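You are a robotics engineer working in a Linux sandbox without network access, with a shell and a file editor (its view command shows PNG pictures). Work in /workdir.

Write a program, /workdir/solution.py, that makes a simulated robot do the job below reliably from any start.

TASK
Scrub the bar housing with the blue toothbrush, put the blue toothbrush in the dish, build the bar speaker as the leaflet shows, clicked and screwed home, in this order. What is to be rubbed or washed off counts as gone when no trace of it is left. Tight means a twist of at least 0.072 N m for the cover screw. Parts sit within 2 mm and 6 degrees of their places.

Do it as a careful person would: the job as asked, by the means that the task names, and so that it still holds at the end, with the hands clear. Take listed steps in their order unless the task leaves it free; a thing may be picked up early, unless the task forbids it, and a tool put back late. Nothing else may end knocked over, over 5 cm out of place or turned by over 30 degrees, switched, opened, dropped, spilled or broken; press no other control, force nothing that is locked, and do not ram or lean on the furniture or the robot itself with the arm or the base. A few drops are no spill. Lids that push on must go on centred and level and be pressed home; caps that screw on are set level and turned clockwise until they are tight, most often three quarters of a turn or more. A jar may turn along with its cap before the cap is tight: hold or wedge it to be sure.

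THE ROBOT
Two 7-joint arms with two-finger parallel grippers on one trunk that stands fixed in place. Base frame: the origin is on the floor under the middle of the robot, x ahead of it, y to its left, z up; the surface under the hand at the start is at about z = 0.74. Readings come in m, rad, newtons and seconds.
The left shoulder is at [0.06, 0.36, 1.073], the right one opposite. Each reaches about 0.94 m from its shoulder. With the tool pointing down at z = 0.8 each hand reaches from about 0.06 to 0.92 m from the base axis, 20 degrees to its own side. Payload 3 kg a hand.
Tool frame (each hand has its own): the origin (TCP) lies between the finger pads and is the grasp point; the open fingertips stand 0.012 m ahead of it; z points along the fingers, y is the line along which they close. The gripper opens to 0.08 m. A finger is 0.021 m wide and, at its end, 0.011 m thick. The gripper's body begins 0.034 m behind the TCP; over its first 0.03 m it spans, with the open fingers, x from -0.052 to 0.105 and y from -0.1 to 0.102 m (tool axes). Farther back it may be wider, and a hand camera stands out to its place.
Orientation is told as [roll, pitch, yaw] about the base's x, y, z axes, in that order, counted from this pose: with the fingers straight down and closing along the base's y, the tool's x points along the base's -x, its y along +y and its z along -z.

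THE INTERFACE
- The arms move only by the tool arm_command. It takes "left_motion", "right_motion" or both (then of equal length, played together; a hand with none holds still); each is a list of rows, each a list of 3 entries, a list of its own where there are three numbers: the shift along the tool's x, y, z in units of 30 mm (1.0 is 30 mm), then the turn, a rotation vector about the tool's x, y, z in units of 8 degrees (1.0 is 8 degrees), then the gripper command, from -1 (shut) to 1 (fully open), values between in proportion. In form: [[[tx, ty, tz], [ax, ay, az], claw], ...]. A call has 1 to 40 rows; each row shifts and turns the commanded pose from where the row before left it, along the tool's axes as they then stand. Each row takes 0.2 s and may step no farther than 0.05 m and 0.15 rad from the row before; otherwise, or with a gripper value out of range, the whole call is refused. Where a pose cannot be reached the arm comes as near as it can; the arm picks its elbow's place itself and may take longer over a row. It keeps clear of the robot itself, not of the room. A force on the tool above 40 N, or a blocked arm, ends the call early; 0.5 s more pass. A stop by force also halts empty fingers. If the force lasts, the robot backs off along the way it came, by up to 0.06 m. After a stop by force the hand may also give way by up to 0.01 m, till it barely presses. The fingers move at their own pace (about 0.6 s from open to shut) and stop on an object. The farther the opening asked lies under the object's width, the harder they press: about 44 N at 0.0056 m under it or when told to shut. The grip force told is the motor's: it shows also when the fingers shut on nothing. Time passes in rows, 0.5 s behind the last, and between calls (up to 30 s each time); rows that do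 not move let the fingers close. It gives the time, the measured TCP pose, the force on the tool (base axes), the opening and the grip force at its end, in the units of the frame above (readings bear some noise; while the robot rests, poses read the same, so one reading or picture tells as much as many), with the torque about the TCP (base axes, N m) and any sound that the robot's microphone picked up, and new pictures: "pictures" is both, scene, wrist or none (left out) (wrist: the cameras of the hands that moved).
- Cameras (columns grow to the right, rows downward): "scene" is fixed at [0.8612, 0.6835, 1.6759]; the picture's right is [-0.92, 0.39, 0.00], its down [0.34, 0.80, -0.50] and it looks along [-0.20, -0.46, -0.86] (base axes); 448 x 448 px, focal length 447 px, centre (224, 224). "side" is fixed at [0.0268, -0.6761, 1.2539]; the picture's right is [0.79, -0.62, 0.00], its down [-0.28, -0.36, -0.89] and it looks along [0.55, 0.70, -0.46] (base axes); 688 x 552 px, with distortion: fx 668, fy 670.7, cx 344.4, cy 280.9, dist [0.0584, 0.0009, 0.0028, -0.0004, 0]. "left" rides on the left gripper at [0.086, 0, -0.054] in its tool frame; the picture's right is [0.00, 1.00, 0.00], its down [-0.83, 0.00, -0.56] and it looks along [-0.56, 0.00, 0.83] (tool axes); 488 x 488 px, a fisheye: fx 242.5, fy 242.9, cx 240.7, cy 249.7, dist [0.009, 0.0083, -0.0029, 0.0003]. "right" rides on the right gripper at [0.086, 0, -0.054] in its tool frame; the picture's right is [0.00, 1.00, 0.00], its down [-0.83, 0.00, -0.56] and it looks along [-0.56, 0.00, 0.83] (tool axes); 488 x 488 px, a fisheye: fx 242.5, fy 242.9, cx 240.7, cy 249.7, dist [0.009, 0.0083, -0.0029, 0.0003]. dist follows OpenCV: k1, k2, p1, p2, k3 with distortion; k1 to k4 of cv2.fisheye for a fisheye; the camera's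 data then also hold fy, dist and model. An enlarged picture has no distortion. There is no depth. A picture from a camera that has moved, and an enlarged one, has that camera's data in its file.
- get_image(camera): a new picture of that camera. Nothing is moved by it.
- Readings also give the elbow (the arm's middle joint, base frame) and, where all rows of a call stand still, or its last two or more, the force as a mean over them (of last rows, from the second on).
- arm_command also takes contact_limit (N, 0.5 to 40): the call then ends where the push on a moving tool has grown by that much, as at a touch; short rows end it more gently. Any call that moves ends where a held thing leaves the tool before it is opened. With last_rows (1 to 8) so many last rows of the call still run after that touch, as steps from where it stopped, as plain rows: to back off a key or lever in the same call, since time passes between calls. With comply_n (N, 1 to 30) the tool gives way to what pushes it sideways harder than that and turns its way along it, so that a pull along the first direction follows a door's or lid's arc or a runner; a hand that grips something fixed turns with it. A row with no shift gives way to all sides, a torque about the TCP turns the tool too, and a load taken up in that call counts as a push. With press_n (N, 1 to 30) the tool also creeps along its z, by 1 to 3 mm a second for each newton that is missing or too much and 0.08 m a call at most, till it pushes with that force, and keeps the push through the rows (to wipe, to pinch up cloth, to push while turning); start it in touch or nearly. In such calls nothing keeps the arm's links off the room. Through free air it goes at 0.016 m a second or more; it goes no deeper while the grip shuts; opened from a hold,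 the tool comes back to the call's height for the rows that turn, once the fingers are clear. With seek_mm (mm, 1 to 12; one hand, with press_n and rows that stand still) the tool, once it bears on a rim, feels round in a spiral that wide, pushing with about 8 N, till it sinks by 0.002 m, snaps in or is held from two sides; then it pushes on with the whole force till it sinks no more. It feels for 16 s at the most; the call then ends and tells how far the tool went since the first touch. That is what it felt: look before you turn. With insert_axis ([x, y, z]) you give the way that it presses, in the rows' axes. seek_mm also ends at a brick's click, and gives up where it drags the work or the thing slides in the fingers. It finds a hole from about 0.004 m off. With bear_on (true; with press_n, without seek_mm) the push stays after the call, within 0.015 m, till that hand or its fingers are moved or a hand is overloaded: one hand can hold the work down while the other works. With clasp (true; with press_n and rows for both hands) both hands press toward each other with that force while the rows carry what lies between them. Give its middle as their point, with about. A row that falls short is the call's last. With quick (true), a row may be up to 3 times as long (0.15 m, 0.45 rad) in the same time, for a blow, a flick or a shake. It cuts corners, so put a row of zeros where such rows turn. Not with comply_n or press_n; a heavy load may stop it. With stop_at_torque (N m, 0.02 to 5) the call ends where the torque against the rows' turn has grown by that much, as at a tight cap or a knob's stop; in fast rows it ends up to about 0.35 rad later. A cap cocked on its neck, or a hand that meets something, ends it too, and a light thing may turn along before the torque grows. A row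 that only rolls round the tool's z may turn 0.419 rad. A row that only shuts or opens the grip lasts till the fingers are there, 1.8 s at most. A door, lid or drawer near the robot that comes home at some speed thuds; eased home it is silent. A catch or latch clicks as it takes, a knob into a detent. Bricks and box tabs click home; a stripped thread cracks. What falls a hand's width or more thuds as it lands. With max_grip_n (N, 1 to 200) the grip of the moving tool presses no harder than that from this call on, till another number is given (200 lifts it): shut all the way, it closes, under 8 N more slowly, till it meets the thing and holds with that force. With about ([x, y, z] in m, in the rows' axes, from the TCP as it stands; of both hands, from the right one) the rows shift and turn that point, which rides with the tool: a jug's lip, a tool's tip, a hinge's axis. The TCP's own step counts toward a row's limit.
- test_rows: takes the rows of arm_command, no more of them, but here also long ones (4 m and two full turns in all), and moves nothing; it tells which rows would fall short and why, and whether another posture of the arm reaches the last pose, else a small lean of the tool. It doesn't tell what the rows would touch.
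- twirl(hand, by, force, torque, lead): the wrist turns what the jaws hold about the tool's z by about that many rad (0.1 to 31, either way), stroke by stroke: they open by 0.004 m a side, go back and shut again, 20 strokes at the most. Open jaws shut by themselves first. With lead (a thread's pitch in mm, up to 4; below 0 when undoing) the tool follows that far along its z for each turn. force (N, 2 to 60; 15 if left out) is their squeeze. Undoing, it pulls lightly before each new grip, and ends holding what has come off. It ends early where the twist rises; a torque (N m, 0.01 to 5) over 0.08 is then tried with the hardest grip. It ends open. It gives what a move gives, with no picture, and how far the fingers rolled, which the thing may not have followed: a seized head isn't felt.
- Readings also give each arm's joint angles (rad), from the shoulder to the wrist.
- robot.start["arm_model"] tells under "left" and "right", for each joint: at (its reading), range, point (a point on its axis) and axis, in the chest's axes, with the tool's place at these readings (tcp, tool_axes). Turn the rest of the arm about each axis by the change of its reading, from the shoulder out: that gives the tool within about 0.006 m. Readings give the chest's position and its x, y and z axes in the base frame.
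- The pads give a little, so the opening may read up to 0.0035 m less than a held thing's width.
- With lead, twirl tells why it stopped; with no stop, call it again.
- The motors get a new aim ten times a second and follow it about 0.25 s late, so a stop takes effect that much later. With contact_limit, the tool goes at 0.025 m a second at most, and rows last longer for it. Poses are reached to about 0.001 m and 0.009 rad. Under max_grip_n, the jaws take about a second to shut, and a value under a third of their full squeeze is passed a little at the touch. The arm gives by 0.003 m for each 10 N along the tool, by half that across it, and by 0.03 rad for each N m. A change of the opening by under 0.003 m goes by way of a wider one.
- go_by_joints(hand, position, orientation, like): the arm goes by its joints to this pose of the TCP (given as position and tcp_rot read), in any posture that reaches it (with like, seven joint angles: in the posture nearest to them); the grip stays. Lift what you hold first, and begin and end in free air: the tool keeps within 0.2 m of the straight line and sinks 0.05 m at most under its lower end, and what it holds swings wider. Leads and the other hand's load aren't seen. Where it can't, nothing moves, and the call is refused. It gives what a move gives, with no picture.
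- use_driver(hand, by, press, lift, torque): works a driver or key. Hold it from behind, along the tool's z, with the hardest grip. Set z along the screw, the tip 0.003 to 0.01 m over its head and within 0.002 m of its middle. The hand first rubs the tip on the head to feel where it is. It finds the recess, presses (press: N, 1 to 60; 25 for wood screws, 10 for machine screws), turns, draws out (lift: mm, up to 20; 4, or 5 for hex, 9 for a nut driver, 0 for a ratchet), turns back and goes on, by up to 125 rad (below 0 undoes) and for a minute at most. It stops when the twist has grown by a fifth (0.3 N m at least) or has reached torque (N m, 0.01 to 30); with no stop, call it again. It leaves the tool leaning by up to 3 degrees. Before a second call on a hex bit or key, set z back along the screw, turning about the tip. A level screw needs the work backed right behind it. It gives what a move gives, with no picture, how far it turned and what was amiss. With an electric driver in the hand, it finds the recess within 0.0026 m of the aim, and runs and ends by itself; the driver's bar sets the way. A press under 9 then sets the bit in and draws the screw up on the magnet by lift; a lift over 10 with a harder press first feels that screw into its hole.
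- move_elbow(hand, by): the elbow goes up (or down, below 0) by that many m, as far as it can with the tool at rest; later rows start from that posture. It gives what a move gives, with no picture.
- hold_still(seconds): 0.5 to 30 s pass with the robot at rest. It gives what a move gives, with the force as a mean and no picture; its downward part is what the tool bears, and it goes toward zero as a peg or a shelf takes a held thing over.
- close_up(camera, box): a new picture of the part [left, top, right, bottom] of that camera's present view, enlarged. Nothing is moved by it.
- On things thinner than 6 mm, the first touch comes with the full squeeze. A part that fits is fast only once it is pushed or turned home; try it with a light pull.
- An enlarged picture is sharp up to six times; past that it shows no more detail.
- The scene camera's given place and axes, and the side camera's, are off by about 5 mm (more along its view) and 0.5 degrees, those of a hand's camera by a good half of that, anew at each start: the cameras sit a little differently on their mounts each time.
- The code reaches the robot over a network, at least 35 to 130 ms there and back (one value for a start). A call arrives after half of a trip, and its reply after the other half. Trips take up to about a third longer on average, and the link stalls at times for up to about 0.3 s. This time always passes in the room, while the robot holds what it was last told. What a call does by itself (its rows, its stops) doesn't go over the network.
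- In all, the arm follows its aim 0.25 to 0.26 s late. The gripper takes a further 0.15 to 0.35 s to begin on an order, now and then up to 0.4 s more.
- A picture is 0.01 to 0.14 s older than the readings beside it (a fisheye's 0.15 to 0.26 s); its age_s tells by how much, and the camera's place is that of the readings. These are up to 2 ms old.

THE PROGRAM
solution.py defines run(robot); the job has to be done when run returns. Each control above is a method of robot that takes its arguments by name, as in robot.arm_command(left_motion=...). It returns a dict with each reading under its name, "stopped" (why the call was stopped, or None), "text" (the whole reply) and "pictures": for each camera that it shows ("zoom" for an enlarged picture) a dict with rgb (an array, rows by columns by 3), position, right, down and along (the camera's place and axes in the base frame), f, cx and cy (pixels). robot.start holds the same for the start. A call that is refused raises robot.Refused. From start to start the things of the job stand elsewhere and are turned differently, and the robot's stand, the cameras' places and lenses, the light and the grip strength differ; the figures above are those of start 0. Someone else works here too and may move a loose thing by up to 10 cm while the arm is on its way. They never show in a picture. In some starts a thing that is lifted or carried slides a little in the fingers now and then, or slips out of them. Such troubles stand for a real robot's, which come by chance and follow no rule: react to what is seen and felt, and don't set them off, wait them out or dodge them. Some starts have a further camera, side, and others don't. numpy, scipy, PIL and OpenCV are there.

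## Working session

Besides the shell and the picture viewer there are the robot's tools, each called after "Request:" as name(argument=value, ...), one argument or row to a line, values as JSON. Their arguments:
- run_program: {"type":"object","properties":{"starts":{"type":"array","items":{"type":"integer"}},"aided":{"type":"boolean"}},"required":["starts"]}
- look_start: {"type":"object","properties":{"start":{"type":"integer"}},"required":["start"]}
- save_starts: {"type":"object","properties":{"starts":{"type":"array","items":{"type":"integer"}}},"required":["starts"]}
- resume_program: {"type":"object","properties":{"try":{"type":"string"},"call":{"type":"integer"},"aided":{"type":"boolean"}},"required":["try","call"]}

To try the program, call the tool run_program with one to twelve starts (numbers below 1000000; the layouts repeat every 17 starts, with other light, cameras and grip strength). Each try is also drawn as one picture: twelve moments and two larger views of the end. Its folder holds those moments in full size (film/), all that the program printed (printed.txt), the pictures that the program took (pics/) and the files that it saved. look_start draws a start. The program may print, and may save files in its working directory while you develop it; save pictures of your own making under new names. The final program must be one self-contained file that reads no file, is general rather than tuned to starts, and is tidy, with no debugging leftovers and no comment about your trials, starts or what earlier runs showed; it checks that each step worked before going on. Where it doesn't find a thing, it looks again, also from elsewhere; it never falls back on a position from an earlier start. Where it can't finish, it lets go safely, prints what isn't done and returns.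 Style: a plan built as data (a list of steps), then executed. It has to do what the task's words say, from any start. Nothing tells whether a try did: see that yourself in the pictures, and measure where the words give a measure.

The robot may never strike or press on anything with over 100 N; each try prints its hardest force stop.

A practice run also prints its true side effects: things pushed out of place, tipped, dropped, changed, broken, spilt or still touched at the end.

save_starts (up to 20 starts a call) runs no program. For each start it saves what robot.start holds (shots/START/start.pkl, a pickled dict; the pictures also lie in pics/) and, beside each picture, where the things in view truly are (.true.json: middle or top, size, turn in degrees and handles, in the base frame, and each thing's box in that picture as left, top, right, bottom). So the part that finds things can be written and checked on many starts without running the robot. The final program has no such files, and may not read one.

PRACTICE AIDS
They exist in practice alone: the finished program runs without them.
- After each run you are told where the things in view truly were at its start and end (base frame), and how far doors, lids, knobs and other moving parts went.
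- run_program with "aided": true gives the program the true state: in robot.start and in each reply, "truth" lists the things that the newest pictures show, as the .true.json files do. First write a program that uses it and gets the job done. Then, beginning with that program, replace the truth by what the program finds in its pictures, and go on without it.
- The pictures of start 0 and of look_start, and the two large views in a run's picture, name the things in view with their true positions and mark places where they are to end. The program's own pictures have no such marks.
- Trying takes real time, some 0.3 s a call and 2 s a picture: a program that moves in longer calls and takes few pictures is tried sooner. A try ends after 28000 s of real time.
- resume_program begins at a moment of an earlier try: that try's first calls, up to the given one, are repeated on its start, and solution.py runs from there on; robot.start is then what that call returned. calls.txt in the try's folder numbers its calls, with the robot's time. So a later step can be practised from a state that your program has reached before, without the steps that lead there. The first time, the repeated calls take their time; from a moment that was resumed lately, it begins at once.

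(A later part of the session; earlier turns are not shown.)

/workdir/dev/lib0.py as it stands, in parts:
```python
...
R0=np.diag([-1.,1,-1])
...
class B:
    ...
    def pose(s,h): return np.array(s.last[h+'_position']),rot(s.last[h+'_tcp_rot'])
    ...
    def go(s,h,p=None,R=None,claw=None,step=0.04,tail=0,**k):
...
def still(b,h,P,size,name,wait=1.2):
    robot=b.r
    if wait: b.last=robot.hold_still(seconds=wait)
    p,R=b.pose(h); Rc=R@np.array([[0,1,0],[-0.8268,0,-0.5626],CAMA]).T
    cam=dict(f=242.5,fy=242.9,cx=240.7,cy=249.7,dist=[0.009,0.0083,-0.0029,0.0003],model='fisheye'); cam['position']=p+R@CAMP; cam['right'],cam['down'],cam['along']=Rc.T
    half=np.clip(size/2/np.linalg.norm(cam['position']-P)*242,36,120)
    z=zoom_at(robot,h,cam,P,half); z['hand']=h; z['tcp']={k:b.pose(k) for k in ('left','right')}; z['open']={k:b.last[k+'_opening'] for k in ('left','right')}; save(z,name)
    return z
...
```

Request:
run_program(
  starts=[0],
)

```text
start 0: the program ran to its end; ended at 17 s after 11 calls; force stops 0; side effects: none; picture: runs/012_start0/film.png
truly, at the start (base frame, m): blue toothbrush middle [0.76, 0.229, 0.758], turned -90.0 degrees; bar housing middle [0.515, 0.07, 0.764], turned -90.0 degrees; bar dish top [0.775, -0.015, 0.744], turned -90.0 degrees; bar cover middle [0.659, 0.106, 0.754], turned -90.0 degrees; driver gasket middle [0.484, 0.463, 0.752], turned -92.0 degrees; bar driver middle [0.666, 0.408, 0.753], turned 30.0 degrees; bass tube middle [0.628, 0.512, 0.755], turned -124.0 degrees; driver gasket middle [0.48, 0.369, 0.752], turned -90.0 degrees; bar driver middle [0.724, 0.572, 0.753], turned 50.0 degrees; bass tube middle [0.783, 0.385, 0.755], turned 30.0 degrees; bar battery middle [0.553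, -0.242, 0.749], turned -18.0 degrees; main board middle [0.446, -0.249, 0.754], turned 166.0 degrees; driver clamp middle [0.423, 0.151, 0.751], turned -94.0 degrees; rubber foot middle [0.526, -0.362, 0.747], turned -3.0 degrees; driver clamp middle [0.887, 0.376, 0.751], turned -130.0 degrees; rubber foot middle [0.481, -0.375, 0.747], turned -113.0 degrees
truly, at the end (base frame, m): blue toothbrush middle [0.76, 0.229, 0.758], turned -90.0 degrees; bar housing middle [0.515, 0.07, 0.764], turned -90.0 degrees; bar dish top [0.775, -0.015, 0.744], turned -90.0 degrees; bar cover middle [0.659, 0.106, 0.754], turned -90.0 degrees; driver gasket middle [0.484, 0.463, 0.752], turned -92.0 degrees; bar driver middle [0.666, 0.408, 0.753], turned 30.0 degrees; bass tube middle [0.628, 0.512, 0.755], turned -124.0 degrees; driver gasket middle [0.48, 0.369, 0.752], turned -90.0 degrees; bar driver middle [0.724, 0.572, 0.753], turned 50.0 degrees; bass tube middle [0.783, 0.385, 0.755], turned 30.0 degrees; bar battery middle [0.553, -0.242, 0.749], turned -18.0 degrees; main board middle [0.446, -0.249, 0.754], turned 166.0 degrees; driver clamp middle [0.423, 0.151, 0.751], turned -94.0 degrees; rubber foot middle [0.526, -0.362, 0.747], turned -3.0 degrees; driver clamp middle [0.887, 0.376, 0.751], turned -130.0 degrees; rubber foot middle [0.481, -0.375, 0.747], turned -113.0 degrees
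(array([-1.8, -1. , -0.3]), array([ 1.5217, -3.003 , -2.7093]))
{'stopped': None, 'text': 'left hand would fall short: row 12, 13 (row 12: the arm is stretched; short by 0.013 m and 0.035 rad; no clear posture reaches the last pose from here)', 'left hand would fall short': 'row 12, 13 (row 12: the arm is stretched; short by 0.013 m and 0.035 rad; no clear posture reaches the last pose from here)', 'pictures': {}}
time_s: 10.7
left_position: [0.7494, 0.2198, 0.9116]
left_tcp_rot: [0.0, 0.463, 0.002]
left_force: [-0.2, -1.2, 0.0]
left_torque: [0.08, 0.0, -0.04]
left_opening: 0.0799
left_grip_force: 0.2
left_joint angles: [-2.742, -1.316, 2.236, 0.482, 0.881, 1.979, 0.031]
left_elbow: [0.3779, 0.2948, 1.1024]
left hand out of reach, approached as far as the arm can: row 12 (row 12: the arm is stretched; short by 0.014 m and 0.035 rad)
right_position: [0.4493, -0.3984, 1.0707]
right_tcp_rot: [0.0, 0.0, 0.0]
right_force: [-0.6, -1.3, 0.7]
right_torque: [0.03, -0.01, 0.04]
right_opening: 0.0798
right_grip_force: 0.2
right_joint angles: [0.049, -0.483, -0.136, 2.555, -0.072, 1.066, -0.037]
right_elbow: [-0.0152, -0.3733, 1.3901]
left joints allow a turn about the tool's z of: [3.665, -1.92]
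chest position: [-0.0001, -0.0002, 1.073]
chest axes: [[1.0, 0.0, 0.0001], [0.0, 1.0, 0.0002], [-0.0001, -0.0002, 1.0]] {'stopped': None, 'time_s': 10.7, 'chest position': [-0.0001, -0.0002, 1.073], 'chest axes': [[1.0, 0.0, 0.0001], [0.0, 1.0, 0.0002], [-0.0001, -0.0002, 1.0]], 'pictures': {}}
(array([-1.3,  1.6,  0.3]), array([0., 2., 0.]))
(array([-1. ,  1.2, -0.2]), array([2.9456, 7.997 , 0.7148]))
```

```bash
cd /workdir
cd runs/012_start0; python3 - <<'E'
import cv2,numpy as np
ims=[cv2.imread(f'leaf{k}.png')[::-1,::-1] for k in range(3)]
cv2.imwrite('/tmp/a.png',(255*(np.hstack(ims)/255.)**0.7).astype(np.uint8))
E
```

```text
(no output)
```

View /tmp/a.png

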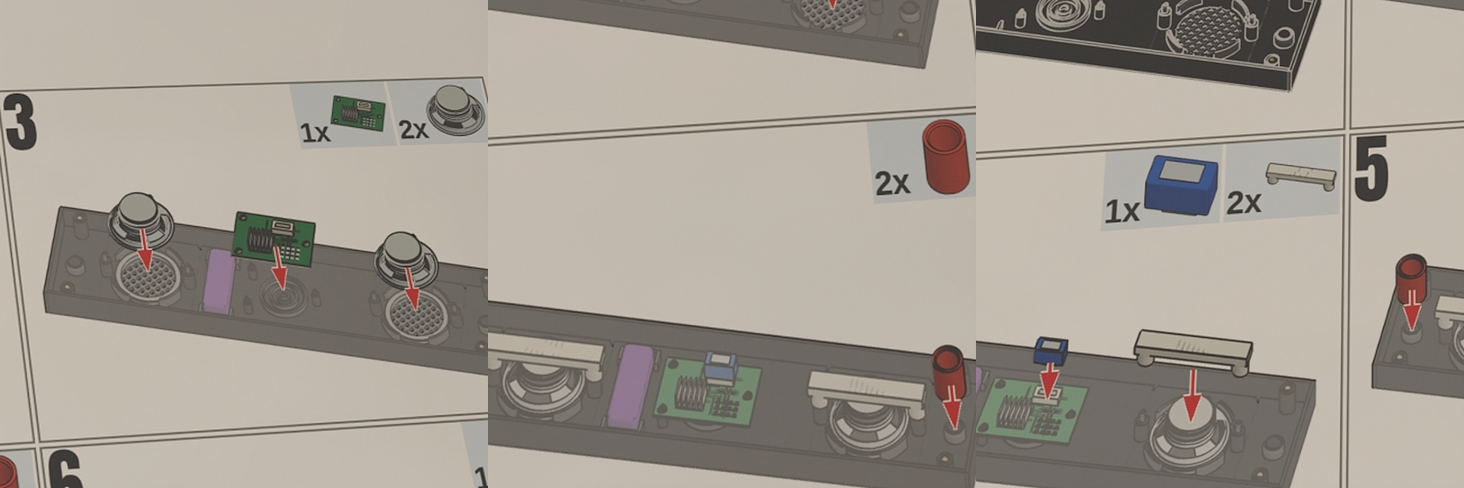

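```bash
cd /workdir
cat >> dev/lib0.py <<'E'
def T_(p,R=None):
    T=np.eye(4); T[:3,3]=p
    if R is not None: T[:3,:3]=R
    return T
def E_(r=0,p=0,y=0): return Rot.from_euler('xyz',[r,p,y],degrees=True).as_matrix()
def brief(r,h):
    extra=[l for l in r['text'].split('\n') if not l.startswith(('left_','right_','chest','time_s')) and 'joints allow' not in l]
    print('  t',r['time_s'],np.array(r[h+'_position'])*1000,r[h+'_tcp_rot'],'F',r[h+'_force'],'T',r[h+'_torque'],'o',r[h+'_opening'],r[h+'_grip_force'],extra)
def goT(b,h,T,**k): return b.go(h,T[:3,3],T[:3,:3],**k)
def path(b,h,pts,step=0.01,**k):
    rows=[]
    for p in pts:
        rows+=b.rows(h,np.array(p),b.cmd[h][1],step=step); b.cmd[h]=(np.array(p),b.cmd[h][1])
    b.last=b.r.arm_command(**{h+'_motion':rows},**k); return b.last
def claw(w): return w/0.04-1
E
cat > solution.py <<'E'
import sys, os
sys.path.insert(0,'/workdir/dev')
from lib0 import *
def run(robot):
    b=B(robot); L,Rt='left','right'
    b.go(Rt,[0.45,-0.4,1.07])
    # brush frame: +x toward head, z up, origin on handle axis at centre
    Tb=T_([0.76,0.229,0.7615],E_(y=-90))
    G=T_([0.015,0,0.003],E_(p=-15)@R0)
    P=Tb@G
    b.go(L,P[:3,3]+[0,0,0.1],P[:3,:3],claw=claw(0.03))
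    goT(b,L,P); brief(b.last,L)
    b.go(L,claw=-1); brief(b.last,L)
    b.go(L,P[:3,3]+[0,0,0.1]); brief(b.last,L)
    still(b,L,b.pose(L)[0]+[0,-0.04,0],0.15,'inhand')
    tip=np.array([0.093,0,-0.0125,1])
    def scrubpose(x,y,z,th=40):
        T=T_([0,0,0],E_(p=th)); T[:3,3]=np.array([0.515+x,0.07+y,0.7525+z])-(T@tip)[:3]; return T@G
    goT(b,L,scrubpose(0,-0.055,0.08)); still(b,L,[0.515,0.015,0.7525],0.1,'s0')
    goT(b,L,scrubpose(0,-0.055,0.006)); brief(b.last,L)
    S=scrubpose(0,-0.055,-0.005)
    goT(b,L,S,step=0.002,contact_limit=2); brief(b.last,L); print(S[:3,3])
    ax=list(S[:3,:3].T@[0,0,-1])
    c=b.cmd[L][0]
    for k in range(2):
        path(b,L,[c+[0.02,0,0],c+[-0.012,0,0],c+[0.02,0,0],c+[-0.012,0,0],c],step=0.008,press_n=3,insert_axis=ax); brief(b.last,L)
        b.cmd[L]=b.pose(L); c=b.cmd[L][0]
        b.go(L,c+[0,0,0.08]); still(b,L,[0.515,0.015,0.7525],0.1,f's{k+1}')
        b.go(L,c+[0,0,0.004]); b.go(L,c+[0,0,-0.004],step=0.002,contact_limit=2); c=b.cmd[L][0]; brief(b.last,L)
    for k in range(2):
        path(b,L,[c+[0,0.012,0],c+[0,-0.012,0],c+[0,0.012,0],c+[0,-0.012,0],c],step=0.008,press_n=3,insert_axis=ax); brief(b.last,L)
        b.cmd[L]=b.pose(L); c=b.cmd[L][0]
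        b.go(L,c+[0,0,0.08]); still(b,L,[0.515,0.015,0.7525],0.1,f's{k+3}')
        b.go(L,c+[0,0,0.004]); b.go(L,c+[0,0,-0.004],step=0.002,contact_limit=2); c=b.cmd[L][0]; brief(b.last,L)
E
```

```text
(no output)
```

Request:
run_program(
  starts=[0],
)

```text
start 0: the program crashed; ended at 11 s after 7 calls; force stops 0; side effects: bar brush is still touched; picture: runs/013_start0/film.png
truly, at the start (base frame, m): blue toothbrush middle [0.76, 0.229, 0.758], turned -90.0 degrees; bar housing middle [0.515, 0.07, 0.764], turned -90.0 degrees; bar dish top [0.775, -0.015, 0.744], turned -90.0 degrees; bar cover middle [0.659, 0.106, 0.754], turned -90.0 degrees; driver gasket middle [0.484, 0.463, 0.752], turned -92.0 degrees; bar driver middle [0.666, 0.408, 0.753], turned 30.0 degrees; bass tube middle [0.628, 0.512, 0.755], turned -124.0 degrees; driver gasket middle [0.48, 0.369, 0.752], turned -90.0 degrees; bar driver middle [0.724, 0.572, 0.753], turned 50.0 degrees; bass tube middle [0.783, 0.385, 0.755], turned 30.0 degrees; bar battery middle [0.553, -0.242, 0.749], turned -18.0 degrees; main board middle [0.446, -0.249, 0.754], turned 166.0 degrees; driver clamp middle [0.423, 0.151, 0.751], turned -94.0 degrees; rubber foot middle [0.526, -0.362, 0.747], turned -3.0 degrees; driver clamp middle [0.887, 0.376, 0.751], turned -130.0 degrees; rubber foot middle [0.481, -0.375, 0.747], turned -113.0 degrees
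truly, at the end (base frame, m): blue toothbrush middle [0.76, 0.225, 0.858], turned -90.0 degrees; bar housing middle [0.515, 0.07, 0.764], turned -90.0 degrees; bar dish top [0.775, -0.015, 0.744], turned -90.0 degrees; bar cover middle [0.659, 0.106, 0.754], turned -90.0 degrees; driver gasket middle [0.484, 0.463, 0.752], turned -92.0 degrees; bar driver middle [0.666, 0.408, 0.753], turned 30.0 degrees; bass tube middle [0.628, 0.512, 0.755], turned -124.0 degrees; driver gasket middle [0.48, 0.369, 0.752], turned -90.0 degrees; bar driver middle [0.724, 0.572, 0.753], turned 50.0 degrees; bass tube middle [0.783, 0.385, 0.755], turned 30.0 degrees; bar battery middle [0.553, -0.242, 0.749], turned -18.0 degrees; main board middle [0.446, -0.249, 0.754], turned 166.0 degrees; driver clamp middle [0.423, 0.151, 0.751], turned -94.0 degrees; rubber foot middle [0.526, -0.362, 0.747], turned -3.0 degrees; driver clamp middle [0.887, 0.376, 0.751], turned -130.0 degrees; rubber foot middle [0.481, -0.375, 0.747], turned -113.0 degrees
  t 6.4 [759.8 216.2 764.9] [0.003, -0.262, -1.572] F [0.4, 0.0, -1.1] T [-0.04, -0.02, -0.01] o 0.0295 0.0 []
  t 7.7 [759.8 216.2 764.9] [0.0, -0.262, -1.571] F [-0.2, -1.2, -0.1] T [-0.04, -0.02, 0.02] o 0.0101 43.4 []
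  t 8.9 [759.2 212.4 864.8] [0.0, -0.262, -1.571] F [-0.4, 0.0, -0.9] T [-0.01, 0.0, 0.03] o 0.0101 44.2 []
Traceback (most recent call last):
  File "solution.py", line 15, in run
    still(b,L,b.pose(L)[0]+[0,-0.04,0],0.15,'inhand')
    ~~~~~^^^^^^^^^^^^^^^^^^^^^^^^^^^^^^^^^^^^^^^^^^^^
  File "/workdir/dev/lib0.py", line 74, in still
    z=zoom_at(robot,h,cam,P,half); z['hand']=h; z['tcp']={k:b.pose(k) for k in ('left','right')}; z['open']={k:b.last[k+'_opening'] for k in ('left','right')}; save(z,name)
  File "/workdir/dev/lib0.py", line 61, in zoom_at
    r=robot.close_up(camera=h,box=[int(u-half),int(v-half),int(u+half),int(v+half)])
Refused: 490 is not a number from 0 to 488
```

```bash
cd /workdir; ls; ls dev; cat dev/lib0.py; echo ------; cat solution.py
```

```text
dev
pics
runs
shots
solution.py
start0
__pycache__
ba0.py
ba1.py
ba2.py
lib0.py
meas.py
mont.py
mosaic.py
viz.py
import numpy as np, cv2, pickle, time
from scipy.spatial.transform import Rotation as Rot
np.set_printoptions(precision=4,suppress=True,linewidth=160)
R0=np.diag([-1.,1,-1])
def rot(rpy): return Rot.from_euler('xyz',rpy).as_matrix()@R0
def rpy(R): return Rot.from_matrix(R@R0.T).as_euler('xyz')
class B:
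    def __init__(s,robot):
        s.r=robot; s.last=robot.start
        if 'left_position' not in s.last: s.last=robot.hold_still(seconds=0.5)
        s.claw={'left':1.,'right':1.}
        for h in s.claw: s.claw[h]=1. if s.last[h+'_grip_force']<2 and s.last[h+'_opening']>0.078 else (-1. if s.last[h+'_grip_force']>2 else s.last[h+'_opening']/0.04-1)
        s.cmd={h:s.pose(h) for h in s.claw}
    def pose(s,h): return np.array(s.last[h+'_position']),rot(s.last[h+'_tcp_rot'])
    def rows(s,h,p,R,claw=None,step=0.04,astep=0.13):
        p0,Ra=s.cmd[h]
        rv=Rot.from_matrix(Ra.T@R).as_rotvec()
        n=int(max(1,np.ceil(np.linalg.norm(p-p0)/step),np.ceil(np.linalg.norm(rv)/astep)))
        if claw is not None: s.claw[h]=claw
        out=[]
        for i in range(n):
            Ri=Ra@Rot.from_rotvec(rv*i/n).as_matrix()
            out.append([list(Ri.T@(p-p0)/n/0.03),list(rv/n/np.radians(8)),s.claw[h]])
        return out
    def go(s,h,p=None,R=None,claw=None,step=0.04,tail=0,**k):
        p=s.cmd[h][0] if p is None else np.array(p,float)
        if R is None: R=s.cmd[h][1]
        rows=s.rows(h,p,R,claw,step)+[[[0,0,0],[0,0,0],s.claw[h]]]*tail
        s.cmd[h]=(p,R)
        while rows:
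            s.last=s.r.arm_command(**{h+'_motion':rows[:40]},**k); rows=rows[40:]
            if s.last['stopped']:
                print('STOP',s.last['stopped']); s.cmd[h]=s.pose(h); break
        return s.last
    def err(s,h):
        p,R=s.pose(h); return (p-s.cmd[h][0])*1000, Rot.from_matrix(R@s.cmd[h][1].T).as_rotvec()*1000
def save(pic,name):
    cv2.imwrite(name+'.png',pic['rgb'][...,::-1]); pickle.dump(pic,open(name+'.pkl','wb'))
def project(pic,P):
    P=np.atleast_2d(P)-pic['position']
    x,y,z=P@pic['right'],P@pic['down'],P@pic['along']
    if pic.get('model')=='fisheye':
        r=np.hypot(x,y); th=np.arctan2(r,z); k=pic['dist']
        d=th*(1+k[0]*th**2+k[1]*th**4+k[2]*th**6+k[3]*th**8)/np.maximum(r,1e-12)
        return np.c_[pic['cx']+pic['f']*x*d,pic['cy']+pic['fy']*y*d]
    return np.c_[pic['cx']+pic['f']*x/z,pic['cy']+pic.get('fy',pic['f'])*y/z]
def ray(pic,uv):
    uv=np.atleast_2d(np.array(uv,float))
    a=(uv[:,0]-pic['cx'])/pic['f']; b=(uv[:,1]-pic['cy'])/pic.get('fy',pic['f'])
    if pic.get('model')=='fisheye':
        rd=np.hypot(a,b); th=rd.copy(); k=pic['dist']
        for _ in range(10): th=rd/(1+k[0]*th**2+k[1]*th**4+k[2]*th**6+k[3]*th**8)
        s=np.sin(th)/np.maximum(rd,1e-12); d=np.c_[a*s,b*s,np.cos(th)]
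    else: d=np.c_[a,b,np.ones_like(a)]
    d=d@np.array([pic['right'],pic['down'],pic['along']])
    return d/np.linalg.norm(d,axis=1,keepdims=True)
def onz(pic,uv,z):
    d=ray(pic,uv); return pic['position']+d*((z-pic['position'][2])/d[:,2])[:,None]
def zoom_at(robot,h,cam,P,half):
    u,v=project(cam,np.array(P))[0]
    r=robot.close_up(camera=h,box=[int(u-half),int(v-half),int(u+half),int(v+half)])
    z=r['pictures']['zoom']; z['truth']=r.get('truth')
    return z
CAMP=np.array([0.086,0,-0.054]); CAMA=np.array([-0.5626,0,0.8268])
def view_pose(P,dist,pitch=0.598,yaw=0.,roll=0.):
    R=rot([roll,pitch,yaw]); c=np.array(P)-R@CAMA*dist
    return c-R@CAMP,R
def still(b,h,P,size,name,wait=1.2):
    robot=b.r
    if wait: b.last=robot.hold_still(seconds=wait)
    p,R=b.pose(h); Rc=R@np.array([[0,1,0],[-0.8268,0,-0.5626],CAMA]).T
    cam=dict(f=242.5,fy=242.9,cx=240.7,cy=249.7,dist=[0.009,0.0083,-0.0029,0.0003],model='fisheye'); cam['position']=p+R@CAMP; cam['right'],cam['down'],cam['along']=Rc.T
    half=np.clip(size/2/np.linalg.norm(cam['position']-P)*242,36,120)
    z=zoom_at(robot,h,cam,P,half); z['hand']=h; z['tcp']={k:b.pose(k) for k in ('left','right')}; z['open']={k:b.last[k+'_opening'] for k in ('left','right')}; save(z,name)
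    return z
def shot(b,h,P,size,name,dist=0.17,pitch=0.598,yaw=0,safe=0.88):
    p,R=view_pose(P,dist,pitch,yaw)
    c=b.cmd[h][0]; zs=max(safe,p[2])
    if c[2]<safe: b.go(h,[c[0],c[1],safe])
    b.go(h,[p[0],p[1],zs],R)
    if p[2]<zs: b.go(h,p,R)
    return still(b,h,P,size,name)
def T_(p,R=None):
    T=np.eye(4); T[:3,3]=p
    if R is not None: T[:3,:3]=R
    return T
def E_(r=0,p=0,y=0): return Rot.from_euler('xyz',[r,p,y],degrees=True).as_matrix()
def brief(r,h):
    extra=[l for l in r['text'].split('\n') if not l.startswith(('left_','right_','chest','time_s')) and 'joints allow' not in l]
    print('  t',r['time_s'],np.array(r[h+'_position'])*1000,r[h+'_tcp_rot'],'F',r[h+'_force'],'T',r[h+'_torque'],'o',r[h+'_opening'],r[h+'_grip_force'],extra)
def goT(b,h,T,**k): return b.go(h,T[:3,3],T[:3,:3],**k)
def path(b,h,pts,step=0.01,**k):
    rows=[]
    for p in pts:
        rows+=b.rows(h,np.array(p),b.cmd[h][1],step=step); b.cmd[h]=(np.array(p),b.cmd[h][1])
    b.last=b.r.arm_command(**{h+'_motion':rows},**k); return b.last
def claw(w): return w/0.04-1
------
import sys, os
sys.path.insert(0,'/workdir/dev')
from lib0 import *
def run(robot):
    b=B(robot); L,Rt='left','right'
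    b.go(Rt,[0.45,-0.4,1.07])
    # brush frame: +x toward head, z up, origin on handle axis at centre
    Tb=T_([0.76,0.229,0.7615],E_(y=-90))
    G=T_([0.015,0,0.003],E_(p=-15)@R0)
    P=Tb@G
    b.go(L,P[:3,3]+[0,0,0.1],P[:3,:3],claw=claw(0.03))
    goT(b,L,P); brief(b.last,L)
    b.go(L,claw=-1); brief(b.last,L)
    b.go(L,P[:3,3]+[0,0,0.1]); brief(b.last,L)
    still(b,L,b.pose(L)[0]+[0,-0.04,0],0.15,'inhand')
    tip=np.array([0.093,0,-0.0125,1])
    def scrubpose(x,y,z,th=40):
        T=T_([0,0,0],E_(p=th)); T[:3,3]=np.array([0.515+x,0.07+y,0.7525+z])-(T@tip)[:3]; return T@G
    goT(b,L,scrubpose(0,-0.055,0.08)); still(b,L,[0.515,0.015,0.7525],0.1,'s0')
    goT(b,L,scrubpose(0,-0.055,0.006)); brief(b.last,L)
    S=scrubpose(0,-0.055,-0.005)
    goT(b,L,S,step=0.002,contact_limit=2); brief(b.last,L); print(S[:3,3])
    ax=list(S[:3,:3].T@[0,0,-1])
    c=b.cmd[L][0]
    for k in range(2):
        path(b,L,[c+[0.02,0,0],c+[-0.012,0,0],c+[0.02,0,0],c+[-0.012,0,0],c],step=0.008,press_n=3,insert_axis=ax); brief(b.last,L)
        b.cmd[L]=b.pose(L); c=b.cmd[L][0]
        b.go(L,c+[0,0,0.08]); still(b,L,[0.515,0.015,0.7525],0.1,f's{k+1}')
        b.go(L,c+[0,0,0.004]); b.go(L,c+[0,0,-0.004],step=0.002,contact_limit=2); c=b.cmd[L][0]; brief(b.last,L)
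    for k in range(2):
        path(b,L,[c+[0,0.012,0],c+[0,-0.012,0],c+[0,0.012,0],c+[0,-0.012,0],c],step=0.008,press_n=3,insert_axis=ax); brief(b.last,L)
        b.cmd[L]=b.pose(L); c=b.cmd[L][0]
        b.go(L,c+[0,0,0.08]); still(b,L,[0.515,0.015,0.7525],0.1,f's{k+3}')
        b.go(L,c+[0,0,0.004]); b.go(L,c+[0,0,-0.004],step=0.002,contact_limit=2); c=b.cmd[L][0]; brief(b.last,L)
```

```bash
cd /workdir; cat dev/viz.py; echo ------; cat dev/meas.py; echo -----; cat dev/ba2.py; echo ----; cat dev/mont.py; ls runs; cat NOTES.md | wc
```

```text
import sys,glob; sys.path.insert(0,'/workdir/dev')
from lib0 import *
def load(f): return pickle.load(open(f,'rb'))
def rect(pic,O,U,V,ur,vr,px=488,grid=10,gamma=0.7):
    """picture rectified on the plane O+u*U+v*V; u to the right, v downward; ranges in mm; ticks labelled"""
    O,U,V=map(np.array,(O,U,V)); s=px/max(abs(ur[1]-ur[0]),abs(vr[1]-vr[0]))
    us=ur[0]+(np.arange(int(abs(ur[1]-ur[0])*s))+0.)/s*np.sign(ur[1]-ur[0]); vs=vr[0]+(np.arange(int(abs(vr[1]-vr[0])*s))+0.)/s*np.sign(vr[1]-vr[0])
    A,Bv=np.meshgrid(us,vs); P=O+(A.ravel()[:,None]*U+Bv.ravel()[:,None]*V)/1000
    uv=project(pic,P).reshape(A.shape+(2,)).astype(np.float32)
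    im=cv2.remap(pic['rgb'],uv[...,0],uv[...,1],cv2.INTER_CUBIC)[...,::-1]
    im=(255*(im/255.)**gamma).astype(np.uint8).copy(); ov=im.copy()
    for u in np.arange(np.ceil(min(ur)/grid)*grid,max(ur),grid):
        x=int(round(abs(u-ur[0])*s)); cv2.line(ov,(x,0),(x,9999),(0,255,255),1); cv2.putText(im,'%g'%u,(x+1,10),0,0.33,(0,255,255)); cv2.putText(ov,'%g'%u,(x+1,10),0,0.33,(0,255,255))
    for v in np.arange(np.ceil(min(vr)/grid)*grid,max(vr),grid):
        y=int(round(abs(v-vr[0])*s)); cv2.line(ov,(0,y),(9999,y),(0,255,255),1); cv2.putText(im,'%g'%v,(0,y-2),0,0.33,(0,255,255)); cv2.putText(ov,'%g'%v,(0,y-2),0,0.33,(0,255,255))
    return cv2.addWeighted(im,0.75,ov,0.25,0)
def sheet(ims,nc,out='/tmp/a.png'):
    h=max(i.shape[0] for i in ims); w=max(i.shape[1] for i in ims)
    S=np.zeros((h*((len(ims)+nc-1)//nc),w*nc,3),np.uint8)
    for k,i in enumerate(ims): S[h*(k//nc):h*(k//nc)+i.shape[0],w*(k%nc):w*(k%nc)+i.shape[1]]=i
    cv2.imwrite(out,S)
CAL={'left':([-0.4,1,-1.2],[-2.1,-1.4,-0.5],[0.71,0.76,0.04]),'right':([0.9,-0.6,2.1],[1.7,0.9,-2.1],[1.78,-0.53,0.38])}
def fix(pic,h=None):
    h=h or pic['hand']; t,r,b=[np.array(a)/1000 for a in CAL[h]]
    Rc=np.array([pic['right'],pic['down'],pic['along']]).T; q=dict(pic)
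    q['position']=pic['position']+Rc@t+b; q['right'],q['down'],q['along']=(Rc@Rot.from_rotvec(r).as_matrix()).T
    return q
def lf(n): return fix(load(n+'.pkl'))
X,Y,Z=np.eye(3)
------
from viz import *
from scipy.optimize import least_squares
from scipy.ndimage import map_coordinates
def edgefit(pics,curve,x0,fixed=(),win=0.7,name=''):
    x=np.array(x0,float); free=[i for i in range(len(x)) if i not in fixed]
    ims=[cv2.GaussianBlur(np.sqrt(p['rgb'].astype(np.float32)/255),(0,0),0.9) for p in pics]
    for sig in (win,win,win,win*.6,win*.4,win*.3,win*.3):
        obs=[]
        for p,im in zip(pics,ims):
            P,T=curve(x); uv=project(p,P/1000); t=project(p,(P+T*0.01)/1000)-uv; t/=np.linalg.norm(t,axis=1)[:,None]; n=np.c_[-t[:,1],t[:,0]]
            k=p['f']/np.linalg.norm(P.mean(0)/1000-p['position'])/1000
            s=np.arange(-3*sig*k-1,3*sig*k+1,0.25); q=uv[:,None]+n[:,None]*s[None,:,None]
            V=np.stack([map_coordinates(im[...,c],[q[...,1],q[...,0]],order=1,mode='nearest') for c in range(3)],-1)
            G=np.linalg.norm(np.gradient(V,axis=1),axis=-1)*4; W=G*np.exp(-(s/k/sig)**2/2/4); j=W.argmax(1); g=G[np.arange(len(j)),j]
            obs.append((p,uv+n*s[j][:,None],n,np.minimum(g/0.02,1)/k))
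        def res(y):
            z=x.copy(); z[free]=y; P,_=curve(z)
            return np.concatenate([((project(p,P/1000)-u)*n).sum(1)*w for p,u,n,w in obs])
        r=least_squares(res,x[free],loss='cauchy',f_scale=0.15); x[free]=r.x
    print(name,np.round(x,2),'med',np.round(np.median(np.abs(r.fun)),3)); return x
def circ(O):
    a=np.linspace(0,2*np.pi,60,endpoint=False); C=np.c_[np.cos(a),np.sin(a),0*a]; T=np.c_[-np.sin(a),np.cos(a),0*a]
    return lambda x:(np.array(O)+x[:3]+C*x[3],T)
def rectc(O):
    s=np.linspace(-.8,.8,20); o=np.ones(20)
    Q=np.r_[np.c_[s,o],np.c_[s,-o],np.c_[o,s],np.c_[-o,s]]; T=np.r_[[[1,0,0]]*40,[[0,1,0]]*40]
    def f(x):
        R=Rot.from_euler('ZYX',[x[5]]+(list(x[6:8]) if len(x)>6 else [0,0]),degrees=True).as_matrix(); return np.array(O)+x[:3]+np.c_[Q*x[3:5],np.zeros(80)]@R.T,T@R.T
    return f
-----
exec(open('/workdir/dev/ba0.py').read().split("for h,yc in")[0])
for h,yc in (('left',0.07+0.181),('right',0.07-0.181)):
    obs=[];A=[];y=[];rr=[]
    for f in sorted(glob.glob(f'c_{h}??.pkl')):
        pic=pickle.load(open(f,'rb'))
        p,R=pic['tcp'][h]; Rc=np.array([pic['right'],pic['down'],pic['along']]).T
        A.append(np.c_[R,np.eye(3)]); y.append(pic['position']-p); rr.append(Rot.from_matrix(R.T@Rc).as_rotvec())
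        for j,dx in enumerate((-0.038,0.038)):
            uv,s,r,P=ring_center(pic,np.array([0.515+dx,yc,0.775]))
            print('%.0f'%s,end=' ')
            if s>8: obs.append((pic,j,uv))
    A=np.vstack(A);y=np.concatenate(y); s=np.linalg.lstsq(A,y,rcond=None)[0]; print(s*1000,np.round((A@s-y)*1000,2),np.mean(rr,0),np.std(rr,0))
    for mode in ('tool','both'):
        def res(x):
            out=[]
            for pic,j,uv in obs:
                Rc=np.array([pic['right'],pic['down'],pic['along']]).T
                q=dict(pic); Rn=Rc
                if mode!='base': q['position']=pic['position']+Rc@x[:3]; Rn=Rc@Rot.from_rotvec(x[3:6]).as_matrix()
                if mode[:4]!='tool': Rn=Rot.from_rotvec(x[12:15]).as_matrix()@Rn
                if mode[-1]=='f': q['f']=q['f']*(1+x[15])
                q['right'],q['down'],q['along']=Rn.T
                P=x[6+3*j:9+3*j]
                out+=list((project(q,P)[0]-uv)*np.linalg.norm(P-q['position'])/q['f']*1000)
            return np.array(out+list(x[:3]/0.003*0.1)+list(x[3:6]/0.005*0.1)+list(x[12:]/0.005*0.1))
        s=least_squares(res,np.r_[np.zeros(6),0.477,yc,0.777,0.553,yc,0.777,0,0,0,0],x_scale=1e-3)
        print(h,mode,np.round(s.x*1000,1),'rms mm %.3f %.3f'%(np.sqrt((s.fun[:-10]**2).mean()),np.abs(s.fun[:-10]).max()))
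        print(np.round(s.fun[:-10],2))
----
import sys,glob
from PIL import Image
out=sys.argv[1]; nc=int(sys.argv[2]); fs=sys.argv[3:]
ims=[Image.open(f) for f in fs]
w=max(i.width for i in ims); h=max(i.height for i in ims)
im=Image.new('RGB',(w*nc,h*((len(ims)+nc-1)//nc)))
for k,p in enumerate(ims): im.paste(p,(w*(k%nc),h*(k//nc)))
im.save(out)
002_start0
003_start0
004_start0
005_start0
006_start0
007_start0
008_start0
008_start1
008_start2
008_start3
008_start4
008_start5
008_start6
008_start7
008_start8
009_start10
009_start11
009_start12
009_start13
009_start14
009_start15
009_start16
009_start9
010_start0
011_start0
012_start0
013_start0
     24     960    6126
```

View /workdir/start0/pics/000_scene.png

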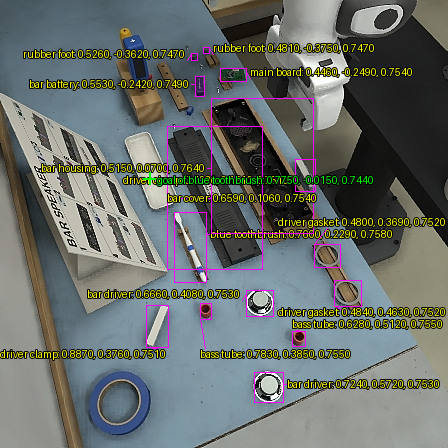

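```bash
cd /workdir; python3 - <<'E'
s=open('dev/lib0.py').read()
s=s.replace("    r=robot.close_up(camera=h,box=[int(u-half)","    u,v=np.clip([u,v],half+1,487-half)\n    r=robot.close_up(camera=h,box=[int(u-half)")
open('dev/lib0.py','w').write(s)
E
cat runs/013_start0/printed.txt | head -30; cat shots/0/pics/*scene*.true.json | head -c 5000
```

```text
  t 6.4 [759.8 216.2 764.9] [0.003, -0.262, -1.572] F [0.4, 0.0, -1.1] T [-0.04, -0.02, -0.01] o 0.0295 0.0 []
  t 7.7 [759.8 216.2 764.9] [0.0, -0.262, -1.571] F [-0.2, -1.2, -0.1] T [-0.04, -0.02, 0.02] o 0.0101 43.4 []
  t 8.9 [759.2 212.4 864.8] [0.0, -0.262, -1.571] F [-0.4, 0.0, -0.9] T [-0.01, 0.0, 0.03] o 0.0101 44.2 []
Traceback (most recent call last):
  File "solution.py", line 15, in run
    still(b,L,b.pose(L)[0]+[0,-0.04,0],0.15,'inhand')
    ~~~~~^^^^^^^^^^^^^^^^^^^^^^^^^^^^^^^^^^^^^^^^^^^^
  File "/workdir/dev/lib0.py", line 74, in still
    z=zoom_at(robot,h,cam,P,half); z['hand']=h; z['tcp']={k:b.pose(k) for k in ('left','right')}; z['open']={k:b.last[k+'_opening'] for k in ('left','right')}; save(z,name)
  File "/workdir/dev/lib0.py", line 61, in zoom_at
    r=robot.close_up(camera=h,box=[int(u-half),int(v-half),int(u+half),int(v+half)])
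Refused: 490 is not a number from 0 to 488
{"time_s": 0.0, "things": [{"name": "blue toothbrush", "centre": [0.76, 0.229, 0.758], "size": [0.189, 0.013, 0.018], "yaw": -90.0, "tilt": 180, "foot_top_z": [0.749, 0.767], "box": [174, 212, 206, 282]}, {"name": "bar housing", "centre": [0.515, 0.07, 0.764], "size": [0.4, 0.096, 0.031], "yaw": -90.0, "tilt": 0, "foot_top_z": [0.749, 0.78], "box": [211, 98, 313, 233]}, {"name": "bar dish", "top": [0.775, -0.015, 0.744], "size": [0.228, 0.058], "yaw": -90.0}, {"name": "bar cover", "centre": [0.659, 0.106, 0.754], "size": [0.4, 0.096, 0.028], "yaw": -90.0, "tilt": 0, "foot_top_z": [0.74, 0.767], "box": [167, 126, 262, 269]}, {"name": "driver gasket", "centre": [0.484, 0.463, 0.752], "size": [0.058, 0.058, 0.005], "yaw": -92.0, "tilt": 0, "foot_top_z": [0.75, 0.755], "box": [334, 280, 361, 306]}, {"name": "bar driver", "centre": [0.666, 0.408, 0.753], "size": [0.058, 0.058, 0.026], "yaw": 30.0, "tilt": 0, "foot_top_z": [0.74, 0.766], "box": [246, 290, 273, 316]}, {"name": "bass tube", "centre": [0.628, 0.512, 0.755], "size": [0.023, 0.023, 0.031], "yaw": -124.0, "tilt": 0, "foot_top_z": [0.74, 0.771], "box": [292, 331, 305, 346]}, {"name": "driver gasket", "centre": [0.48, 0.369, 0.752], "size": [0.058, 0.058, 0.005], "yaw": -90.0, "tilt": 0, "foot_top_z": [0.75, 0.755], "box": [314, 244, 340, 267]}, {"name": "bar driver", "centre": [0.724, 0.572, 0.753], "size": [0.058, 0.058, 0.026], "yaw": 50.0, "tilt": 0, "foot_top_z": [0.74, 0.766], "box": [254, 372, 283, 402]}, {"name": "bass tube", "centre": [0.783, 0.385, 0.755], "size": [0.023, 0.023, 0.031], "yaw": 30.0, "tilt": 0, "foot_top_z": [0.74, 0.771], "box": [200, 303, 211, 319]}, {"name": "bar battery", "centre": [0.553, -0.242, 0.749], "size": [0.022, 0.064, 0.018], "yaw": -18.0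, "tilt": 0, "foot_top_z": [0.74, 0.758], "box": [195, 76, 204, 96]}, {"name": "main board", "centre": [0.446, -0.249, 0.754], "size": [0.07, 0.05, 0.015], "yaw": 166.0, "tilt": 10, "foot_top_z": [0.74, 0.768], "box": [220, 68, 246, 81]}, {"name": "driver clamp", "centre": [0.423, 0.151, 0.751], "size": [0.086, 0.016, 0.022], "yaw": -94.0, "tilt": 0, "foot_top_z": [0.74, 0.762], "box": [295, 159, 315, 191]}, {"name": "rubber foot", "centre": [0.526, -0.362, 0.747], "size": [0.018, 0.018, 0.015], "yaw": -3.0, "tilt": 0, "foot_top_z": [0.74, 0.755], "box": [191, 53, 197, 60]}, {"name": "driver clamp", "centre": [0.887, 0.376, 0.751], "size": [0.086, 0.016, 0.022], "yaw": -130.0, "tilt": 0, "foot_top_z": [0.74, 0.762], "box": [146, 305, 168, 347]}, {"name": "rubber foot", "centre": [0.481, -0.375, 0.747], "size": [0.018, 0.018, 0.015], "yaw": -113.0, "tilt": 0, "foot_top_z": [0.74, 0.755], "box": [203, 47, 209, 53]}]}
```

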